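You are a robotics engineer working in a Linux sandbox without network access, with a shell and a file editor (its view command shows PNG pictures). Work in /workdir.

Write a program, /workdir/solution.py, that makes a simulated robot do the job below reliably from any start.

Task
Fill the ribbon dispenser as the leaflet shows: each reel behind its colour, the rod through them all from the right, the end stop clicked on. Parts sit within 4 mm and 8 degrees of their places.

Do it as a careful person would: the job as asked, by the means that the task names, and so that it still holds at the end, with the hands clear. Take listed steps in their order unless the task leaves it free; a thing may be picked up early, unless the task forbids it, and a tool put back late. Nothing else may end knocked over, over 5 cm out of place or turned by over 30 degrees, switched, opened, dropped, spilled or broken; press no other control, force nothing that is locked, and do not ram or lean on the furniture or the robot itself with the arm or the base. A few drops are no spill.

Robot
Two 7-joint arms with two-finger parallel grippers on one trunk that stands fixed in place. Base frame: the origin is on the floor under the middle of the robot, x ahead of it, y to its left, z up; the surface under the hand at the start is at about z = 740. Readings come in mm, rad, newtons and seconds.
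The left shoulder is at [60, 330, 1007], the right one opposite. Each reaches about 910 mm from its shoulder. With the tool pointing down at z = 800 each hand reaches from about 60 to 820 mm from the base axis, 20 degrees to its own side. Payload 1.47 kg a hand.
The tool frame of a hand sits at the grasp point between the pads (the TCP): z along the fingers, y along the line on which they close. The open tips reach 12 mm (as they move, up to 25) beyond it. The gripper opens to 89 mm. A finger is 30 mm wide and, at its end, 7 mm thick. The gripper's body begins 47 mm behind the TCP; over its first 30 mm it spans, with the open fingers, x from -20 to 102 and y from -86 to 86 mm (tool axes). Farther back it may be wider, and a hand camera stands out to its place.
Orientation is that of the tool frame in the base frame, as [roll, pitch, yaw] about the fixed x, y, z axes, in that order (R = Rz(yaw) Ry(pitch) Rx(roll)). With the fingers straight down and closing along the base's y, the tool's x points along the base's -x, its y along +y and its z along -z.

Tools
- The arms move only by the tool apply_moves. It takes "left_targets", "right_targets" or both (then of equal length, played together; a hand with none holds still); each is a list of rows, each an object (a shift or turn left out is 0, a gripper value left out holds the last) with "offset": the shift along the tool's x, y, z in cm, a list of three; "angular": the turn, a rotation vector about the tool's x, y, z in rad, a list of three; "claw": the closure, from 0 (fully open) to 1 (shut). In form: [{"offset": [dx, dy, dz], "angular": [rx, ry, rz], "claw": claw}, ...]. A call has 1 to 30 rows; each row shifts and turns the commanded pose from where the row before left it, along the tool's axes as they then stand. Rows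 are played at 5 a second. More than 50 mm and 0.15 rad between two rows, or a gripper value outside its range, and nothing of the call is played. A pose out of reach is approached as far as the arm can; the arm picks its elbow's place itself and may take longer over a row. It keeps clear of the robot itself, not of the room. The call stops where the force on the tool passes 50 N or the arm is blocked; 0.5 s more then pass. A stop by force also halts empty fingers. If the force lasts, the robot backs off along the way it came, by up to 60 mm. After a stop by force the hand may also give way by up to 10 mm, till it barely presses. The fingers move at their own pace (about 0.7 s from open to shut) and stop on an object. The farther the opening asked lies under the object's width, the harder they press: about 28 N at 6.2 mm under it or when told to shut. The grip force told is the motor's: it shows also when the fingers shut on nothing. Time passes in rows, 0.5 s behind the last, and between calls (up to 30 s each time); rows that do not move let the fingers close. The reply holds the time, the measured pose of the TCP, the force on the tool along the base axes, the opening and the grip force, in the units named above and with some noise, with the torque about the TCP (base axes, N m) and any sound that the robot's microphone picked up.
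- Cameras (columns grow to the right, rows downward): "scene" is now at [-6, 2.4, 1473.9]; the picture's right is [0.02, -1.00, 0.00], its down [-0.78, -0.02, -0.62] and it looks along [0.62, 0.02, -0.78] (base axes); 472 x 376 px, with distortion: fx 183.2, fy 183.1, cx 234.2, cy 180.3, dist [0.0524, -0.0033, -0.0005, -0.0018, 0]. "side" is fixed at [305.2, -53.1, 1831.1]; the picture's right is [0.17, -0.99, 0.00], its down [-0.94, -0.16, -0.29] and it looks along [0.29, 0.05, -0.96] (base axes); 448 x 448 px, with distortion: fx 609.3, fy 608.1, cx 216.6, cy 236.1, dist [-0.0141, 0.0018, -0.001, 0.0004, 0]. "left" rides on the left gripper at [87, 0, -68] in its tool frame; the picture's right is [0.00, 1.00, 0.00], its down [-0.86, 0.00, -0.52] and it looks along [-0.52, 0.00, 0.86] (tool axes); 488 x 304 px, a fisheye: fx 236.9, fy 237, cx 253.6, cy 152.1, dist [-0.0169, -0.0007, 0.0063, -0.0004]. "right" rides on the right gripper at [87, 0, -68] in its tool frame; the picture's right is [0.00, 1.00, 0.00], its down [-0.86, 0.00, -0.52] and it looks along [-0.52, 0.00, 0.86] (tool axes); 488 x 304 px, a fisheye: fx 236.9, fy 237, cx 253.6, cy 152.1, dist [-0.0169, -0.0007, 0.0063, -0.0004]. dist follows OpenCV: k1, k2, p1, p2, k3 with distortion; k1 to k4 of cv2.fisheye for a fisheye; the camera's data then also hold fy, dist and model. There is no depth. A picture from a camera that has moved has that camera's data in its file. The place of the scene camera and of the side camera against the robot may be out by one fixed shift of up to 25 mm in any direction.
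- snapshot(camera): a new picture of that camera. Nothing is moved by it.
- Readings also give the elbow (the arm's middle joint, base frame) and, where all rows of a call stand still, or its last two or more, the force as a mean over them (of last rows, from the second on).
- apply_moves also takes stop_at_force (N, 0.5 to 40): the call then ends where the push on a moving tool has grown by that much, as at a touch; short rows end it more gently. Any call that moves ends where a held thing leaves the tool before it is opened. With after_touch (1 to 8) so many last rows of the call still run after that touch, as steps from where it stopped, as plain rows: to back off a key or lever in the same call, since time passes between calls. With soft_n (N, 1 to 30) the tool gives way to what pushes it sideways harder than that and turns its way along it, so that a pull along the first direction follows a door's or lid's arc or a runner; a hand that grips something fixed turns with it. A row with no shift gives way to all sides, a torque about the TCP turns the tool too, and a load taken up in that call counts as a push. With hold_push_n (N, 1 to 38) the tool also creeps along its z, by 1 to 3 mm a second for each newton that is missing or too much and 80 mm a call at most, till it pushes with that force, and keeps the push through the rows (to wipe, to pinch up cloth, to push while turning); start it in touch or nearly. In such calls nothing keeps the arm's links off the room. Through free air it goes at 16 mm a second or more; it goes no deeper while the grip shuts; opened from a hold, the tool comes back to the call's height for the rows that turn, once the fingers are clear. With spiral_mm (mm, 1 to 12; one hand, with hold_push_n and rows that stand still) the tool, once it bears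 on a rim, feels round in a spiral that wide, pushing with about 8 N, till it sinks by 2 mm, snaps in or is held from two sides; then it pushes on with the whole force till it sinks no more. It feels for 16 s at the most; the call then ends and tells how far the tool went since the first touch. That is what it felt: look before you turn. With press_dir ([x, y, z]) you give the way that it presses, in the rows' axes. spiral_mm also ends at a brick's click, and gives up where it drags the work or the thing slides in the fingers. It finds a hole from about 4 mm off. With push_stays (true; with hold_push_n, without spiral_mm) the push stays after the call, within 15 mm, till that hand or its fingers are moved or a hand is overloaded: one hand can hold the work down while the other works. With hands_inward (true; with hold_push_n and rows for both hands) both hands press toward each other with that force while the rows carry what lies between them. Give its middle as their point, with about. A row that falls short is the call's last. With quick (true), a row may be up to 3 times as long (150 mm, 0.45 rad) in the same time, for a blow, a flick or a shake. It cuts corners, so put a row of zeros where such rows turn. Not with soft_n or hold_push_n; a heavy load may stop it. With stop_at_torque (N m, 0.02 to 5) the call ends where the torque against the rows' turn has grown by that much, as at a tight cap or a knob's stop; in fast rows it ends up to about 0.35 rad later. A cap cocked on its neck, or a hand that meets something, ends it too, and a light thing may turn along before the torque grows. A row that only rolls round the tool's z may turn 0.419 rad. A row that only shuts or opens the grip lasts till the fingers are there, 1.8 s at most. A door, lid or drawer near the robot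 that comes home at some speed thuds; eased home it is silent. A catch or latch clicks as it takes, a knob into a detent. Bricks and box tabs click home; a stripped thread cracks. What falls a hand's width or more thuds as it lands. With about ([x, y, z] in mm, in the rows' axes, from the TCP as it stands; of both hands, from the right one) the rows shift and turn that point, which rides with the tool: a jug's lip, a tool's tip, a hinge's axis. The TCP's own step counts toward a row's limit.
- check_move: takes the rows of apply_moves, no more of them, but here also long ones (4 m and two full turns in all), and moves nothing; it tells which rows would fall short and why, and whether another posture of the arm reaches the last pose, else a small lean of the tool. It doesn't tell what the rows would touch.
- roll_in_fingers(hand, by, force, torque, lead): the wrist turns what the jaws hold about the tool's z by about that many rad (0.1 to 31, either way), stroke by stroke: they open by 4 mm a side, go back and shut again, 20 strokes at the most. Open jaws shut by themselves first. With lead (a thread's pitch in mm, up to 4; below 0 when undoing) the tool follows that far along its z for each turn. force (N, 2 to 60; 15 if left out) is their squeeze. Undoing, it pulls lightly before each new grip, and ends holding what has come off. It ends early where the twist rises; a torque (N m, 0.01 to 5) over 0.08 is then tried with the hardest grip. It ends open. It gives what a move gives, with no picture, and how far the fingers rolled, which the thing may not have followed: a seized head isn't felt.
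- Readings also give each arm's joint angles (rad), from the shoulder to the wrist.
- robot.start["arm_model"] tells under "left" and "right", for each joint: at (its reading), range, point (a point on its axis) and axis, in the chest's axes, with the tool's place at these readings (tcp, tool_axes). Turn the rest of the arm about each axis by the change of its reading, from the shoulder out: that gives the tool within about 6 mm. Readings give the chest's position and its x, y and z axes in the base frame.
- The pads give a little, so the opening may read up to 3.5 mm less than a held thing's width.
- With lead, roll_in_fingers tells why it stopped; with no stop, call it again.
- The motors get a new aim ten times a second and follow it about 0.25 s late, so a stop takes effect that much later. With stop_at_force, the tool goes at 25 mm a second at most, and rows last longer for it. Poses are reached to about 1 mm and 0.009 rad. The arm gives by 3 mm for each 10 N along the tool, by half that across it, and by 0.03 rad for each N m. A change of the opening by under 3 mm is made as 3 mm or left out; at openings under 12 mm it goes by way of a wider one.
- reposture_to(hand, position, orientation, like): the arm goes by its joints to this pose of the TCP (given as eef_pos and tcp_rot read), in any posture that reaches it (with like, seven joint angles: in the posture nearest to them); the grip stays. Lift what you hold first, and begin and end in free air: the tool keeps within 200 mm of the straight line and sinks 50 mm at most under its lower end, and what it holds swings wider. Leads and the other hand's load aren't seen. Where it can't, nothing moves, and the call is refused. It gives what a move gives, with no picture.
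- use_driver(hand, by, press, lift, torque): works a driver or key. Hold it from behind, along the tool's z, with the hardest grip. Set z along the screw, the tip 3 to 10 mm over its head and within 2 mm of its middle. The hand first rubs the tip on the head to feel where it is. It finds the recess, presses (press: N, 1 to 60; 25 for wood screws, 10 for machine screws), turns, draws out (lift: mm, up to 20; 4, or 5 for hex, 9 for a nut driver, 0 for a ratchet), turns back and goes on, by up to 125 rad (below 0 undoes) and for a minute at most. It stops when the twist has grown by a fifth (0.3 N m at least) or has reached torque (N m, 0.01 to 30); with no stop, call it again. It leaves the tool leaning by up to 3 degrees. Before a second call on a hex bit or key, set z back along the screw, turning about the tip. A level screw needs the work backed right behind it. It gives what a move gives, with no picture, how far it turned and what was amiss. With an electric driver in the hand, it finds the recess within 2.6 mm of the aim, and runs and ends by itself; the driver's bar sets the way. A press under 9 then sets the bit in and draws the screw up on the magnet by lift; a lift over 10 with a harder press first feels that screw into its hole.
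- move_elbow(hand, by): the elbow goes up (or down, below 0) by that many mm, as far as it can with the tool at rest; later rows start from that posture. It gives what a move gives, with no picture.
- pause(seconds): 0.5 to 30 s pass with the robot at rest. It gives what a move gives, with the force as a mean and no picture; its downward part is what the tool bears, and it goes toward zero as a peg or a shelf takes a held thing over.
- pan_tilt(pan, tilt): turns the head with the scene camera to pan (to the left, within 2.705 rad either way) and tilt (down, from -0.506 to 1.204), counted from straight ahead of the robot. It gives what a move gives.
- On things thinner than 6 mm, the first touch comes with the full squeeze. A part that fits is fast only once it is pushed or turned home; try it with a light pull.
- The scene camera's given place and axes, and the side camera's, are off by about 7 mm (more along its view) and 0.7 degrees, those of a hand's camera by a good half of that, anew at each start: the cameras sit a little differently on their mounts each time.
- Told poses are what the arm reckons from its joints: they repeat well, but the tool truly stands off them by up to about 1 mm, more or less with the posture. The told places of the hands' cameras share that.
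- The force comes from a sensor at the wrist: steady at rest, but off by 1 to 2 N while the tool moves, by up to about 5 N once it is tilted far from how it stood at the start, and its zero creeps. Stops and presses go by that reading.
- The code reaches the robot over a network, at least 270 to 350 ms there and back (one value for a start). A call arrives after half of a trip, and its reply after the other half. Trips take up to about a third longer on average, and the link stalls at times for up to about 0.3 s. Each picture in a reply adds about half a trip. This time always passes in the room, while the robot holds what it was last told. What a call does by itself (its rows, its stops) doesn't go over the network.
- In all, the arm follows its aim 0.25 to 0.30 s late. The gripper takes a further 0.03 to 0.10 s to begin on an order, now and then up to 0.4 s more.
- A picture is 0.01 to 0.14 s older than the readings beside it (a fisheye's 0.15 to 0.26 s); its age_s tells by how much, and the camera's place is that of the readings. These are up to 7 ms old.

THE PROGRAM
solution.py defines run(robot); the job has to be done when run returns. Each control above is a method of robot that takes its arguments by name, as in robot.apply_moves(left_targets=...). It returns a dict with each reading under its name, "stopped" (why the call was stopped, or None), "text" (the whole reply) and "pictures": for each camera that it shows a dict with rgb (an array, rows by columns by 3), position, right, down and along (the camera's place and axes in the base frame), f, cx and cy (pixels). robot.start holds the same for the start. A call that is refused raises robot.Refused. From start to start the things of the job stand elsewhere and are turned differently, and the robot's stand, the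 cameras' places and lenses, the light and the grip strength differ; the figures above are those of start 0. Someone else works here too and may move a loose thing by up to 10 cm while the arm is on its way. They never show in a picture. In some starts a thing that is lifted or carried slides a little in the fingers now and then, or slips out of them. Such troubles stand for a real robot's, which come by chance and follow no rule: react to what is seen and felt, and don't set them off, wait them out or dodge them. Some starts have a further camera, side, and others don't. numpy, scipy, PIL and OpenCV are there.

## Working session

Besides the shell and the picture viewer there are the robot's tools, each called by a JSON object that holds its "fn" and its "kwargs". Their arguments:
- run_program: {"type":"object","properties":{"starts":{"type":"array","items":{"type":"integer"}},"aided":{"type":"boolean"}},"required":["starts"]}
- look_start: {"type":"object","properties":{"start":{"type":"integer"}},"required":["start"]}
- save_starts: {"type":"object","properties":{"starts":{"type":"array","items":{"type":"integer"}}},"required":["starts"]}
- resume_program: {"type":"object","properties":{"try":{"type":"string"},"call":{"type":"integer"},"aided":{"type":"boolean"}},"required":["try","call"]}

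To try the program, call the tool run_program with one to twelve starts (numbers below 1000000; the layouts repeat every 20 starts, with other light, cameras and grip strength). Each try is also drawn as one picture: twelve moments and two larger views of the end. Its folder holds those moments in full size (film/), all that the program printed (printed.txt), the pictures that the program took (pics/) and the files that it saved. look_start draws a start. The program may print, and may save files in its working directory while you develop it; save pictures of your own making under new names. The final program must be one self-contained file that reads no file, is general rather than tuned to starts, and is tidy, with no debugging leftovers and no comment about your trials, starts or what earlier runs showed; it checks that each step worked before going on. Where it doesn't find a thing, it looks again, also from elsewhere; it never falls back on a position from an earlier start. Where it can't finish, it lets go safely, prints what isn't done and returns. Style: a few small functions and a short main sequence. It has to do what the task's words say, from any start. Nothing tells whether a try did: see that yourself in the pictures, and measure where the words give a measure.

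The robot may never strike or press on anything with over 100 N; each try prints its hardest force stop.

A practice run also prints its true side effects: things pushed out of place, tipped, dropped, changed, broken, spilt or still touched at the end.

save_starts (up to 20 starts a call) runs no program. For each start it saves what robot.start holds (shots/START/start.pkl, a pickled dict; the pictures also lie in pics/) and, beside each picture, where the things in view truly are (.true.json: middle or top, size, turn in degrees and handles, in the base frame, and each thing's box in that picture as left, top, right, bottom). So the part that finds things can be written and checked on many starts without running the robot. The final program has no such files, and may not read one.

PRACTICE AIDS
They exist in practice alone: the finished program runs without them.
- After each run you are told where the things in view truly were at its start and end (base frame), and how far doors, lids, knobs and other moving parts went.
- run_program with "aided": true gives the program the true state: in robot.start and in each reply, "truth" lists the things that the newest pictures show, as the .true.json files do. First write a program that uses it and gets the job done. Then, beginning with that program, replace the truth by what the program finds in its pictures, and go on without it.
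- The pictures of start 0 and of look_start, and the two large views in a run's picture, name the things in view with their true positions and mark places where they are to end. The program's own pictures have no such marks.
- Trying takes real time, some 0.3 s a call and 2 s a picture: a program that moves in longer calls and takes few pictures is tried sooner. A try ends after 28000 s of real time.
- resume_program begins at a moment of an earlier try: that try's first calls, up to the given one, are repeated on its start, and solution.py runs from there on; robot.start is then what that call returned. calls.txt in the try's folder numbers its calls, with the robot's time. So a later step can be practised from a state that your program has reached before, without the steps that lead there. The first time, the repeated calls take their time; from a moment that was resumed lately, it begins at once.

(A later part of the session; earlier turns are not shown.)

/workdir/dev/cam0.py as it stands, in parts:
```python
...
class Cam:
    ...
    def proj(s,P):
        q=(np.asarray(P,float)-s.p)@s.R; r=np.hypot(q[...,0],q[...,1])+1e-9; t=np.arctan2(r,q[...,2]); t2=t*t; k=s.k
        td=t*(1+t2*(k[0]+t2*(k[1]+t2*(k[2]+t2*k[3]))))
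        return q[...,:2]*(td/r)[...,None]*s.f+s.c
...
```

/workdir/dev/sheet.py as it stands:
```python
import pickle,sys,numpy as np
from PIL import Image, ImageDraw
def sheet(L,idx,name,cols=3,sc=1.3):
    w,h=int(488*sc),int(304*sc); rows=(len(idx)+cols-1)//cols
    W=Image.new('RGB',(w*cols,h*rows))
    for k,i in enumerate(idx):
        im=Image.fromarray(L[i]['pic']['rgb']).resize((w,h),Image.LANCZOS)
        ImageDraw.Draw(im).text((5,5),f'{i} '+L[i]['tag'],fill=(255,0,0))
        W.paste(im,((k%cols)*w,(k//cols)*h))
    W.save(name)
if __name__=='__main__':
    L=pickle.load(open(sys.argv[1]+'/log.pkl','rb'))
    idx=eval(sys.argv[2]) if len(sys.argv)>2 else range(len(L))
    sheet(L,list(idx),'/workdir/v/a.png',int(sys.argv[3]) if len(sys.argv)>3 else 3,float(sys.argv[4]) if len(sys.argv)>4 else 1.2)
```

```bash
cd /workdir; ls runs; cat runs/004*/printed.txt; for d in runs/0{05,06,07,08,09,10,11,12,13}*; do head -2 $d/printed.txt; done; python3 dev/sheet.py runs/012_start28 "range(6)"
```

```text
002_start7
003_start7
004_start20
004_start21
004_start22
004_start23
004_start24
004_start25
004_start26
004_start27
004_start28
004_start29
   J [-0.131, -0.101, 0.225, 2.098, -0.257, 1.178, 1.772] [82.9, 320.9, 1303.9]
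   J [-0.079, -0.099, 0.175, 2.096, -0.264, 1.182, 1.772] [83.1, -323.0, 1304.1]
left go [500. 180. 990.] err [-0.4  0.4  0.4] rot 0.0056 t 13.7 []
   J [0.045, 0.054, 0.407, 1.909, -0.267, 1.307, 2.115] [123.0, 306.0, 1297.1]
left go [500.  20. 990.] err [-0.9 -0.1  0.3] rot 0.0056 t 16.0 []
   J [0.314, 0.4, 0.494, 1.482, -0.367, 1.508, 2.421] [200.9, 258.1, 1259.0]
left go [500. 340. 990.] err [ 1.4 -1.4 -2.2] rot 0.0057 t 19.9 []
   J [-0.098, -0.096, 0.195, 2.098, -0.262, 1.173, 1.768] [84.0, 322.0, 1304.1]
right go [ 500. -180.  990.] err [ 0.3 -0.4 -0.5] rot 0.0021 t 22.1 []
   J [0.096, 0.058, 0.356, 1.906, -0.267, 1.307, 2.108] [124.0, -305.1, 1296.8]
right go [500. -20. 990.] err [ 1.  -0.2  0.9] rot 0.0032 t 24.3 []
   J [0.347, 0.393, 0.447, 1.482, -0.353, 1.499, 2.414] [199.1, -255.9, 1259.9]
right go [ 500. -340.  990.] err [-0.8  0.2 -1.3] rot 0.0039 t 27.3 []
   J [-0.054, -0.101, 0.15, 2.101, -0.262, 1.178, 1.772] [83.0, -322.9, 1303.9]
   J [-0.206, -0.105, 0.3, 2.1, -0.253, 1.176, 1.761] [82.2, 319.0, 1304.0]
   J [-0.195, -0.105, 0.288, 2.098, -0.253, 1.178, 1.768] [82.0, -319.0, 1304.0]
left go [500. 180. 990.] err [-0.2  0.1 -0.1] rot 0.0035 t 9.8 []
   J [-0.024, 0.061, 0.48, 1.906, -0.274, 1.312, 2.114] [125.0, 307.0, 1297.0]
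left go [500.  20. 990.] err [0. 0. 0.] rot 0.0035 t 12.0 []
   J [0.267, 0.41, 0.557, 1.482, -0.394, 1.511, 2.438] [205.0, 262.0, 1258.1]
left go [500. 340. 990.] err [-0.1 -0.1 -0.8] rot 0.0095 t 15.1 []
   J [-0.162, -0.106, 0.253, 2.105, -0.25, 1.168, 1.759] [80.8, 320.2, 1304.2]
right go [ 500. -180.  990.] err [-0.4  0.1  0.5] rot 0.0045 t 17.4 []
   J [-0.014, 0.058, 0.469, 1.908, -0.274, 1.311, 2.121] [124.0, -307.1, 1297.2]
right go [500. -20. 990.] err [ 0.1 -0.9  0.6] rot 0.0068 t 19.6 []
   J [0.271, 0.41, 0.548, 1.478, -0.387, 1.517, 2.431] [205.0, -261.1, 1257.9]
right go [ 500. -340.  990.] err [-0.2  0.9 -0.9] rot 0.0104 t 22.6 []
   J [-0.155, -0.105, 0.246, 2.103, -0.246, 1.169, 1.759] [81.7, -320.1, 1303.9]
   J [-0.227, -0.101, 0.321, 2.093, -0.25, 1.183, 1.759] [83.1, 318.1, 1304.0]
   J [-0.211, -0.103, 0.304, 2.098, -0.251, 1.176, 1.763] [83.0, -319.1, 1304.0]
left go [500. 180. 990.] err [ 0.7 -0.3  0. ] rot 0.005 t 9.6 []
   J [-0.044, 0.065, 0.501, 1.901, -0.276, 1.314, 2.121] [126.1, 308.0, 1296.1]
left go [500.  20. 990.] err [-1.2 -0.1 -0.7] rot 0.0051 t 11.7 []
   J [0.253, 0.41, 0.576, 1.489, -0.401, 1.511, 2.445] [204.9, 263.0, 1257.8]
left go [500. 340. 990.] err [ 0.2  0.1 -0.7] rot 0.005 t 14.7 []
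   J [-0.178, -0.101, 0.271, 2.1, -0.253, 1.175, 1.758] [83.0, 320.0, 1303.9]
right go [ 500. -180.  990.] err [-0.3  1.6  0.2] rot 0.0035 t 16.9 []
   J [-0.026, 0.059, 0.485, 1.906, -0.272, 1.311, 2.117] [125.0, -306.8, 1297.2]
right go [500. -20. 990.] err [ 0.6 -1.5  1.5] rot 0.0005 t 19.1 []
   J [0.26, 0.405, 0.559, 1.485, -0.393, 1.51, 2.436] [204.1, -262.9, 1258.9]
right go [ 500. -340.  990.] err [-0.3  0.9 -1.8] rot 0.0038 t 22.8 []
   J [-0.164, -0.101, 0.258, 2.101, -0.251, 1.175, 1.765] [82.9, -319.8, 1303.8]
   J [-0.211, -0.105, 0.3, 2.1, -0.246, 1.176, 1.756] [82.1, 318.9, 1304.1]
   J [-0.166, -0.101, 0.258, 2.098, -0.255, 1.178, 1.763] [83.1, -320.0, 1304.0]
left go [500. 180. 990.] err [ 1.3 -0.2  0. ] rot 0.0066 t 13.7 []
   J [-0.026, 0.065, 0.483, 1.901, -0.278, 1.314, 2.122] [126.1, 307.0, 1296.1]
left go [500.  20. 990.] err [-1.3 -0.4 -0.2] rot 0.0027 t 15.8 []
   J [0.264, 0.408, 0.56, 1.487, -0.393, 1.51, 2.443] [204.0, 262.0, 1258.0]
left go [500. 340. 990.] err [ 1.8  1.2 -1.1] rot 0.0076 t 18.6 []
   J [-0.166, -0.096, 0.255, 2.093, -0.253, 1.175, 1.754] [84.1, 321.0, 1304.1]
right go [ 500. -180.  990.] err [0.9 0.5 0.4] rot 0.0023 t 20.7 []
   J [0.014, 0.061, 0.442, 1.902, -0.272, 1.311, 2.115] [125.0, -306.9, 1297.0]
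right go [500. -20. 990.] err [ 1.6 -0.8  0.3] rot 0.0071 t 22.8 []
   J [0.248, 0.417, 0.578, 1.477, -0.403, 1.517, 2.45] [206.9, -263.1, 1257.0]
right go [ 500. -340.  990.] err [-0.3  0.1 -0.5] rot 0.0105 t 25.6 []
   J [-0.185, -0.105, 0.276, 2.1, -0.248, 1.173, 1.752] [82.0, -320.2, 1303.9]
   J [-0.225, -0.105, 0.319, 2.098, -0.253, 1.18, 1.763] [82.0, 318.0, 1303.8]
   J [-0.201, -0.101, 0.293, 2.094, -0.253, 1.182, 1.766] [82.9, -319.1, 1304.1]
left go [500. 180. 990.] err [-0.9 -0.4 -0.2] rot 0.0036 t 9.6 []
   J [-0.042, 0.059, 0.501, 1.908, -0.276, 1.311, 2.117] [124.0, 308.1, 1297.1]
left go [500.  20. 990.] err [-0.3  1.2  1.2] rot 0.009 t 12.5 []
   J [0.244, 0.403, 0.576, 1.491, -0.391, 1.504, 2.435] [204.0, 265.2, 1259.1]
left go [500. 340. 990.] err [ 0.3 -1.3  1.8] rot 0.005 t 16.2 []
   J [-0.178, -0.103, 0.274, 2.093, -0.257, 1.182, 1.765] [83.0, 320.0, 1304.0]
right go [ 500. -180.  990.] err [-0.5  0.2 -0.1] rot 0.0023 t 18.4 []
   J [-0.017, 0.059, 0.475, 1.908, -0.272, 1.311, 2.117] [123.9, -307.0, 1297.1]
right go [500. -20. 990.] err [0.2 1.  0.9] rot 0.0061 t 20.8 []
   J [0.267, 0.407, 0.553, 1.484, -0.387, 1.508, 2.436] [204.0, -262.0, 1258.0]
right go [ 500. -340.  990.] err [-0.6 -1.  -0.1] rot 0.0021 t 23.8 []
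   J [-0.157, -0.103, 0.25, 2.098, -0.255, 1.182, 1.761] [81.9, -320.0, 1304.1]
   J [-0.183, -0.098, 0.276, 2.093, -0.253, 1.182, 1.761] [84.0, 320.0, 1303.9]
   J [-0.178, -0.096, 0.274, 2.091, -0.257, 1.183, 1.763] [84.1, -319.9, 1303.1]
left go [500. 180. 990.] err [ 0.   0.2 -0.7] rot 0.002 t 13.8 []
   J [-0.002, 0.061, 0.457, 1.906, -0.272, 1.311, 2.114] [125.0, 307.0, 1297.0]
left go [500.  20. 990.] err [ 0.6 -0.6  1.1] rot 0.002 t 15.8 []
   J [0.25, 0.419, 0.581, 1.473, -0.405, 1.52, 2.445] [207.0, 262.9, 1257.1]
left go [500. 340. 990.] err [-0.2 -0.3 -1.4] rot 0.0063 t 19.5 []
   J [-0.185, -0.106, 0.278, 2.105, -0.253, 1.168, 1.765] [80.9, 318.9, 1303.9]
right go [ 500. -180.  990.] err [0.5 0.3 0.3] rot 0.0041 t 21.5 []
   J [0.0, 0.059, 0.456, 1.906, -0.274, 1.309, 2.117] [124.0, -307.1, 1296.9]
right go [500. -20. 990.] err [0.1 0.4 1.3] rot 0.0075 t 23.8 []
   J [0.236, 0.41, 0.592, 1.485, -0.4, 1.51, 2.449] [205.9, -265.0, 1257.9]
right go [ 500. -340.  990.] err [ 0.  -0.6  0.1] rot 0.005 t 26.7 []
   J [-0.195, -0.098, 0.286, 2.091, -0.25, 1.185, 1.759] [84.1, -320.0, 1303.9]
   J [-0.175, -0.098, 0.267, 2.093, -0.253, 1.182, 1.763] [84.1, 319.9, 1304.0]
   J [-0.208, -0.099, 0.3, 2.094, -0.251, 1.178, 1.761] [83.9, -319.1, 1304.1]
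left go [500. 180. 990.] err [ 0.6 -0.6  0.1] rot 0.0024 t 10.2 []
   J [0.007, 0.063, 0.45, 1.901, -0.272, 1.312, 2.115] [126.1, 307.0, 1296.0]
left go [500.  20. 990.] err [0.7 0.9 0.6] rot 0.0057 t 12.3 []
   J [0.243, 0.412, 0.585, 1.485, -0.407, 1.51, 2.45] [205.9, 264.0, 1258.0]
left go [500. 340. 990.] err [-1.  -0.4 -0.8] rot 0.0045 t 15.4 []
   J [-0.187, -0.101, 0.279, 2.098, -0.248, 1.18, 1.759] [83.2, 320.0, 1304.0]
right go [ 500. -180.  990.] err [ 0.   0.2 -0.9] rot 0.0043 t 17.6 []
   J [-0.028, 0.059, 0.483, 1.909, -0.274, 1.307, 2.114] [124.0, -306.8, 1297.1]
right go [500. -20. 990.] err [-0.4 -0.5  0.4] rot 0.0074 t 19.8 []
   J [0.262, 0.408, 0.56, 1.484, -0.394, 1.511, 2.445] [204.9, -261.9, 1258.0]
right go [ 500. -340.  990.] err [ 2.  -0.4 -0.2] rot 0.0076 t 22.9 []
   J [-0.164, -0.094, 0.257, 2.089, -0.253, 1.18, 1.756] [85.0, -320.7, 1303.1]
   J [-0.133, -0.099, 0.229, 2.096, -0.258, 1.182, 1.768] [83.0, 321.0, 1303.9]
   J [-0.11, -0.098, 0.208, 2.094, -0.262, 1.183, 1.773] [83.9, -321.9, 1303.8]
left go [500. 180. 990.] err [ 0.2  0.  -0.4] rot 0.0026 t 14.1 []
   J [0.045, 0.059, 0.408, 1.906, -0.269, 1.309, 2.114] [124.9, 306.0, 1297.0]
left go [500.  20. 990.] err [-0.5 -0.7 -0.3] rot 0.0033 t 16.3 []
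   J [0.258, 0.412, 0.567, 1.482, -0.398, 1.513, 2.445] [206.1, 262.1, 1258.0]
left go [500. 340. 990.] err [ 1.7  0.1 -0.7] rot 0.0107 t 19.3 []
   J [-0.173, -0.099, 0.264, 2.098, -0.251, 1.169, 1.756] [83.1, 320.0, 1303.8]
right go [ 500. -180.  990.] err [-0.4  0.2  0.3] rot 0.0026 t 21.6 []
   J [0.066, 0.056, 0.389, 1.908, -0.267, 1.309, 2.112] [122.8, -306.0, 1297.0]
right go [500. -20. 990.] err [0.1 0.1 0.5] rot 0.0026 t 23.8 []
   J [0.255, 0.412, 0.572, 1.482, -0.401, 1.515, 2.447] [206.0, -263.0, 1258.1]
right go [ 500. -340.  990.] err [ 0.7 -0.4 -1.4] rot 0.006 t 26.9 []
   J [-0.178, -0.098, 0.269, 2.096, -0.25, 1.176, 1.756] [84.1, -320.0, 1303.9]
   J [-0.197, -0.105, 0.288, 2.1, -0.25, 1.175, 1.759] [81.9, 318.9, 1304.2]
   J [-0.209, -0.101, 0.302, 2.096, -0.25, 1.176, 1.763] [83.0, -318.9, 1304.1]
left go [500. 180. 990.] err [ 1.4 -0.3  0.2] rot 0.0092 t 14.1 []
   J [-0.014, 0.065, 0.471, 1.902, -0.274, 1.311, 2.124] [126.0, 306.9, 1296.0]
left go [500.  20. 990.] err [-1.4  0.  -0.5] rot 0.0082 t 16.4 []
   J [0.271, 0.407, 0.55, 1.485, -0.387, 1.511, 2.431] [203.9, 262.1, 1258.0]
left go [500. 340. 990.] err [-0.4  0.2  0.1] rot 0.0052 t 19.5 []
   J [-0.154, -0.105, 0.246, 2.1, -0.251, 1.175, 1.763] [81.9, 320.0, 1304.0]
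right go [ 500. -180.  990.] err [-0.1  0.5  0.2] rot 0.0025 t 21.9 []
   J [-0.026, 0.059, 0.482, 1.906, -0.274, 1.311, 2.117] [125.0, -307.0, 1297.0]
right go [500. -20. 990.] err [-0.2 -0.8  0.4] rot 0.0028 t 24.2 []
   J [0.262, 0.407, 0.559, 1.485, -0.394, 1.51, 2.442] [203.9, -261.9, 1258.8]
right go [ 500. -340.  990.] err [ 0.4 -0.1 -1.8] rot 0.0062 t 27.4 []
   J [-0.164, -0.098, 0.255, 2.098, -0.251, 1.176, 1.761] [84.0, -320.9, 1304.2]
   J [-0.072, -0.098, 0.168, 2.096, -0.265, 1.183, 1.775] [83.1, 322.9, 1303.8]
   J [-0.225, -0.099, 0.318, 2.093, -0.246, 1.182, 1.756] [84.1, -319.0, 1304.0]
left go [500. 180. 990.] err [ 0.2 -0.5 -0.4] rot 0.0027 t 9.9 []
   J [0.103, 0.059, 0.351, 1.906, -0.265, 1.309, 2.112] [123.9, 305.0, 1297.1]
left go [500.  20. 990.] err [-0.7  0.   0.2] rot 0.004 t 12.1 []
   J [0.351, 0.387, 0.443, 1.491, -0.349, 1.496, 2.409] [196.8, 256.0, 1259.7]
left go [500. 340. 990.] err [-0.4 -0.2  0.3] rot 0.0062 t 15.9 []
   J [-0.047, -0.101, 0.145, 2.096, -0.265, 1.182, 1.77] [83.2, 323.1, 1303.9]
right go [ 500. -180.  990.] err [ 0.4  0.1 -0.5] rot 0.0056 t 18.2 []
   J [-0.042, 0.065, 0.499, 1.902, -0.279, 1.316, 2.119] [125.9, -308.1, 1296.0]
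right go [500. -20. 990.] err [-0.1  0.9  0.2] rot 0.0071 t 20.6 []
   J [0.251, 0.408, 0.576, 1.491, -0.401, 1.504, 2.447] [205.0, -263.1, 1259.0]
right go [ 500. -340.  990.] err [-1.9 -1.1  0.2] rot 0.0091 t 23.6 []
   J [-0.178, -0.105, 0.267, 2.098, -0.246, 1.183, 1.761] [82.1, -320.0, 1304.0]head: cannot open 'runs/005*/printed.txt' for reading: No such file or directory
head: cannot open 'runs/006*/printed.txt' for reading: No such file or directory
head: cannot open 'runs/007*/printed.txt' for reading: No such file or directory
head: cannot open 'runs/008*/printed.txt' for reading: No such file or directory
head: cannot open 'runs/009*/printed.txt' for reading: No such file or directory
head: cannot open 'runs/010*/printed.txt' for reading: No such file or directory
head: cannot open 'runs/011*/printed.txt' for reading: No such file or directory
head: cannot open 'runs/012*/printed.txt' for reading: No such file or directory
head: cannot open 'runs/013*/printed.txt' for reading: No such file or directory
Traceback (most recent call last):
  File "/workdir/dev/sheet.py", line 12, in <module>
    L=pickle.load(open(sys.argv[1]+'/log.pkl','rb'))
                  ~~~~^^^^^^^^^^^^^^^^^^^^^^^^^^^^^
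FileNotFoundError: [Errno 2] No such file or directory: 'runs/012_start28/log.pkl'
```

View /workdir/v/a.png

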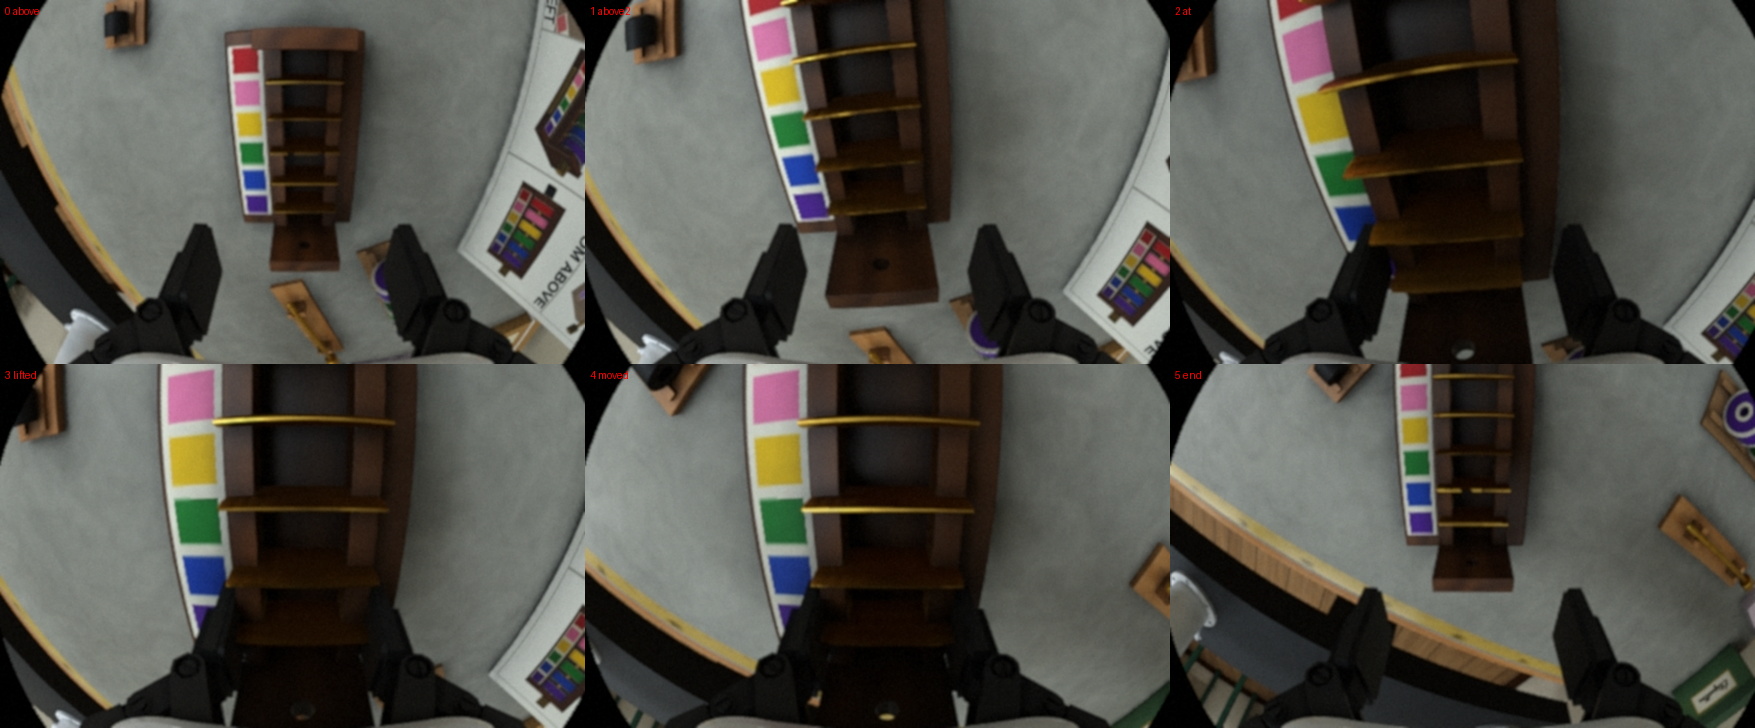

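```bash
cd /workdir
python3 dev/sheet.py runs/004_start28 "range(6)"
```

```text
(no output)
```

View /workdir/v/a.png

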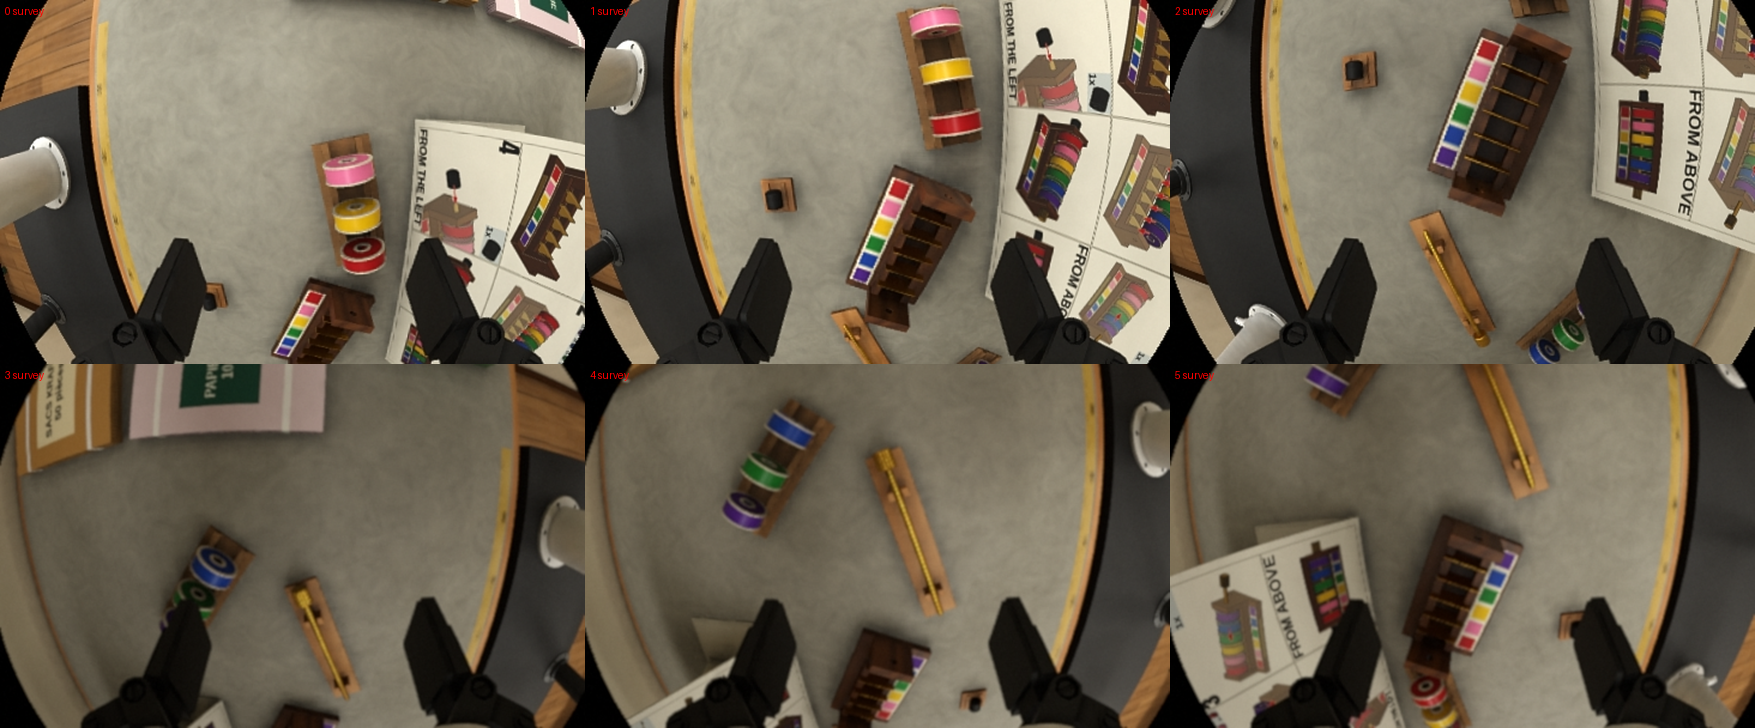

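```bash
cd /workdir/dev && cat > c1.py <<'EOF'
from cam0 import *
import glob, collections
D=collections.defaultdict(list)
for d in sorted(glob.glob('../runs/004_start*')):
    for l in pickle.load(open(d+'/log.pkl','rb'))[:6]:
        c=Cam(l['pic']); rgb=c.rgb.astype(np.float32); ref=np.median(rgb[10:190,100:400].reshape(-1,3),0)
        D['ref'].append(ref); n=rgb/ref; hsv=cv2.cvtColor(n,cv2.COLOR_RGB2HSV)
        def add(name,P):
            u=c.proj(np.array(P,float))
            if 60<u[0]<430 and 10<u[1]<185: D[name].append(hsv[int(round(u[1])),int(round(u[0]))])
        D['finger'].append(hsv[240,150]); D['finger'].append(hsv[240,355])
        for t in l['read']['truth']:
            p=np.array(t['centre']); a=np.radians(t['yaw']); ex=np.array([np.cos(a),np.sin(a),0]); ey=np.array([-np.sin(a),np.cos(a),0])
            if 'satin' in t['name']:
                v=c.p-p; v-=ex*(v@ex); add('reel '+t['name'][:5],p+26.5*v/np.linalg.norm(v))
            if 'ribbon' in t['name']:
                for i in range(6): add(f'sq{i}',p+ex*(i-2.5)*26-36*ey-[0,0,21.5])
                add('darkwood',p+45*ey-[0,0,22]); add('cheek',p+83*ex+8*ey+[0,0,40])
            if 'dispenser rod' in t['name']: add('knob',p-95*ey)
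            if 'rod rest' in t['name']: add('rest',p+14*ey-[0,0,9]); add('rest',p-14*ey-[0,0,9])
            if 'end stop' in t['name']: add('cap',p)
            if 'holder' in t['name']: add('holder',p+29*ey+27*ex)
            if 'pack' in t['name']: add(t['name'],p+[0,-np.sign(p[1])*100,12])
for k,v in sorted(D.items()):
    v=np.array(v)
    if k!='ref' and ('red' in k or k=='sq0'): v[:,0]=(v[:,0]+180)%360-180
    print(f'{k:18s}',len(v),*[np.percentile(v[:,j],[3,20,50,80,97]).round(2 if j else 0) for j in range(3)])
EOF
python3 c1.py
```

```text
cap                17 [102. 222. 232. 257. 293.] [0.04 0.07 0.11 0.16 0.21] [0.15 0.18 0.24 0.31 0.39]
cheek              13 [ 8. 16. 20. 21. 22.] [0.26 0.47 0.53 0.61 0.67] [0.31 0.42 0.63 0.71 0.81]
darkwood           19 [ 8. 12. 18. 22. 25.] [0.18 0.29 0.51 0.59 0.63] [0.29 0.36 0.41 0.53 0.72]
finger             120 [  7.  23.  39.  66. 352.] [0.03 0.06 0.11 0.16 0.24] [0.12 0.15 0.17 0.19 0.21]
holder             32 [ 25.  26.  29. 109. 273.] [0.02 0.12 0.5  0.56 0.87] [0.36 0.47 0.62 1.01 1.44]
knob               13 [38. 39. 41. 44. 45.] [0.51 0.65 0.71 0.78 0.89] [0.8  0.96 1.2  1.36 1.63]
paper bag pack     7 [33. 34. 34. 36. 36.] [0.49 0.53 0.53 0.53 0.54] [1.03 1.18 1.22 1.25 1.27]
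reel blue          15 [227. 227. 227. 228. 231.] [0.35 0.66 0.75 0.8  0.84] [1.1  1.23 1.32 1.43 1.63]
reel green         14 [127. 131. 133. 136. 138.] [0.23 0.52 0.61 0.67 0.72] [0.79 0.83 0.92 1.04 1.15]
reel pink          19 [313. 320. 323. 325. 328.] [0.3  0.36 0.43 0.47 0.48] [1.33 1.41 1.58 1.63 1.77]
reel purpl         16 [255. 256. 258. 261. 262.] [0.3  0.53 0.6  0.72 0.74] [0.94 1.06 1.18 1.25 1.45]
reel red s         12 [-7. -6. -4. -3. -2.] [0.59 0.64 0.71 0.83 0.86] [1.15 1.17 1.21 1.37 1.54]
reel yello         13 [48. 48. 49. 50. 53.] [0.62 0.65 0.78 0.85 0.91] [1.41 1.48 1.57 1.66 1.77]
ref                60 [103. 117. 133. 152. 187.] [100.   114.6  125.   144.2  177.53] [ 84.    98.   109.   126.6  157.53]
rest               36 [21. 25. 28. 30. 41.] [0.28 0.36 0.48 0.56 0.6 ] [0.84 1.02 1.19 1.36 1.43]
sq0                16 [-4. -3. -3. -2. -0.] [0.51 0.77 0.79 0.84 0.88] [0.8  0.87 1.03 1.16 1.33]
sq1                16 [321. 325. 327. 328. 329.] [0.34 0.45 0.48 0.5  0.51] [1.17 1.23 1.26 1.5  1.61]
sq2                16 [46. 47. 48. 48. 50.] [0.71 0.82 0.86 0.93 0.94] [1.1  1.18 1.25 1.5  1.59]
sq3                17 [125. 131. 132. 133. 135.] [0.62 0.66 0.71 0.76 0.8 ] [0.54 0.58 0.62 0.7  0.91]
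sq4                17 [226. 226. 227. 228. 228.] [0.75 0.77 0.81 0.87 0.89] [0.84 0.87 0.96 1.21 1.51]
sq5                16 [258. 259. 260. 260. 261.] [0.67 0.7  0.74 0.77 0.79] [0.6  0.66 0.81 1.03 1.26]
tissue paper pack  7 [276. 279. 290. 311. 314.] [0.09 0.09 0.1  0.1  0.11] [1.07 1.32 1.39 1.44 1.44]
```

```bash
cd /workdir; ls; ls dev runs; cat dev/base0.py; cat dev/cam0.py
```

```text
dev
pics
runs
shots
solution.py
start0
v
dev:
base0.py
c1.py
cam0.py
e1.py
e2.py
e3.py
kin.py
m1.pkl
m1.py
m2.py
m3.py
rect.py
sheet.py

runs:
002_start7
003_start7
004_start20
004_start21
004_start22
004_start23
004_start24
004_start25
004_start26
004_start27
004_start28
004_start29
import numpy as np, pickle, time
from scipy.spatial.transform import Rotation as Rot

def down(yaw=0.0, pitch=0.0, roll=0.0):
    """tool down; yaw 0: camera on the robot's side looking to +x; pitch>0 leans the fingers forward"""
    R0 = np.diag([-1.0, 1.0, -1.0])
    return Rot.from_euler('z', yaw, degrees=True).as_matrix() @ Rot.from_euler('y', -pitch, degrees=True).as_matrix() @ Rot.from_euler('x', roll, degrees=True).as_matrix() @ R0

CAM = np.array([87.0, 0, -68]); ALONG = np.array([-0.5188, 0, 0.8549])
def view_pose(target, dist, yaw, pitch=0.0):
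    R = down(yaw, pitch)
    return np.asarray(target, float) - R @ (ALONG * dist + CAM), R

class Bot:
    def __init__(s, robot):
        s.r = robot; s.last = robot.start; s.log = []
    def pose(s, h):
        return np.array(s.last[h + '_eef_pos'], float), Rot.from_euler('xyz', s.last[h + '_tcp_rot']).as_matrix()
    def rows(s, h, pts, step=45.0, ang=0.14, claw=None):
        p, R = s.pose(h); out = []
        for q, Q in pts:
            q = np.asarray(q, float)
            rv = Rot.from_matrix(R.T @ Q).as_rotvec()
            n = max(1, int(np.ceil(max(np.linalg.norm(q - p) / step, np.linalg.norm(rv) / ang))))
            d = (q - p) / n
            for i in range(n):
                row = {'offset': (R.T @ d / 10).tolist(), 'angular': (rv / n).tolist()}
                if claw is not None: row['claw'] = claw
                out.append(row); R = R @ Rot.from_rotvec(rv / n).as_matrix()
            p = q
        return out
    def go(s, h, pts, step=45.0, ang=0.14, claw=None, **kw):
        rows = s.rows(h, pts, step, ang, claw)
        for i in range(0, len(rows), 30):
            s.last = s.r.apply_moves(**{h + '_targets': rows[i:i + 30]}, **kw)
            if s.last['stopped']: print('STOP', s.last['stopped']); break
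        p, R = s.pose(h)
        print(h, 'go', np.round(pts[-1][0], 1), 'err', np.round(p - pts[-1][0], 2), 'rot', round(np.linalg.norm(Rot.from_matrix(R.T @ pts[-1][1]).as_rotvec()), 4), 't', s.last['clock'], list(s.last.get('pictures', {})))
        return s.last
    def claw(s, h, c, **kw):
        s.last = s.r.apply_moves(**{h + '_targets': [{'claw': c}]}, **kw)
        print(h, 'claw', c, s.last[h + '_width'], s.last[h + '_grasp_force'])
    def snap(s, cam, tag=''):
        r = s.r.snapshot(camera=cam)
        s.log.append(dict(tag=tag, cam=cam, pic=r['pictures'][cam], read={k: v for k, v in r.items() if k not in ('pictures',)}, last={k: v for k, v in s.last.items() if k != 'pictures'}))
        return r
    def save(s):
        pickle.dump(s.log, open('log.pkl', 'wb'))
def thing(rep, name):
    return [t for t in rep['truth'] if t['name'].startswith(name)]
import numpy as np, cv2, pickle
from scipy.spatial.transform import Rotation as Rot
from scipy.optimize import least_squares
from scipy import ndimage as ndi
from PIL import Image, ImageDraw
class Cam:
    def __init__(s, pic, corr=None):
        s.pic=pic; s.rgb=pic['rgb']; s.p=np.array(pic['position'],float)
        R=np.column_stack([pic['right'],pic['down'],pic['along']]); u,_,vt=np.linalg.svd(R); s.R=u@vt
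        if corr is not None:
            s.p=s.p+s.R@corr[:3]; s.R=s.R@Rot.from_rotvec(corr[3:]).as_matrix()
        s.f=np.array([pic['f'],pic['fy']]); s.c=np.array([pic['cx'],pic['cy']]); s.k=np.array(pic['dist'])
    def proj(s,P):
        q=(np.asarray(P,float)-s.p)@s.R; r=np.hypot(q[...,0],q[...,1])+1e-9; t=np.arctan2(r,q[...,2]); t2=t*t; k=s.k
        td=t*(1+t2*(k[0]+t2*(k[1]+t2*(k[2]+t2*k[3]))))
        return q[...,:2]*(td/r)[...,None]*s.f+s.c
    def ray(s,uv):
        m=(np.asarray(uv,float)-s.c)/s.f; td=np.linalg.norm(m,axis=-1)+1e-9; t=td.copy(); k=s.k
        for _ in range(8):
            t2=t*t; t=td/(1+t2*(k[0]+t2*(k[1]+t2*(k[2]+t2*k[3]))))
        return np.concatenate([m*(np.sin(t)/td)[...,None],np.cos(t)[...,None]],-1)@s.R.T
    def onz(s,uv,z):
        d=s.ray(uv); return s.p+d*((z-s.p[2])/d[...,2])[...,None]
def sample(img,uv):
    uv=np.asarray(uv,np.float32); sh=uv.shape[:-1]
    out=np.stack([ndi.map_coordinates(img[...,c].astype(np.float32),[uv[...,1].ravel(),uv[...,0].ravel()],order=1,mode='nearest') for c in range(img.shape[2])],-1)
    return out.reshape(sh+(img.shape[2],))
def frame(x,y,z,yaw):
    return np.array([x,y,z],float),Rot.from_euler('z',yaw).as_matrix()
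```

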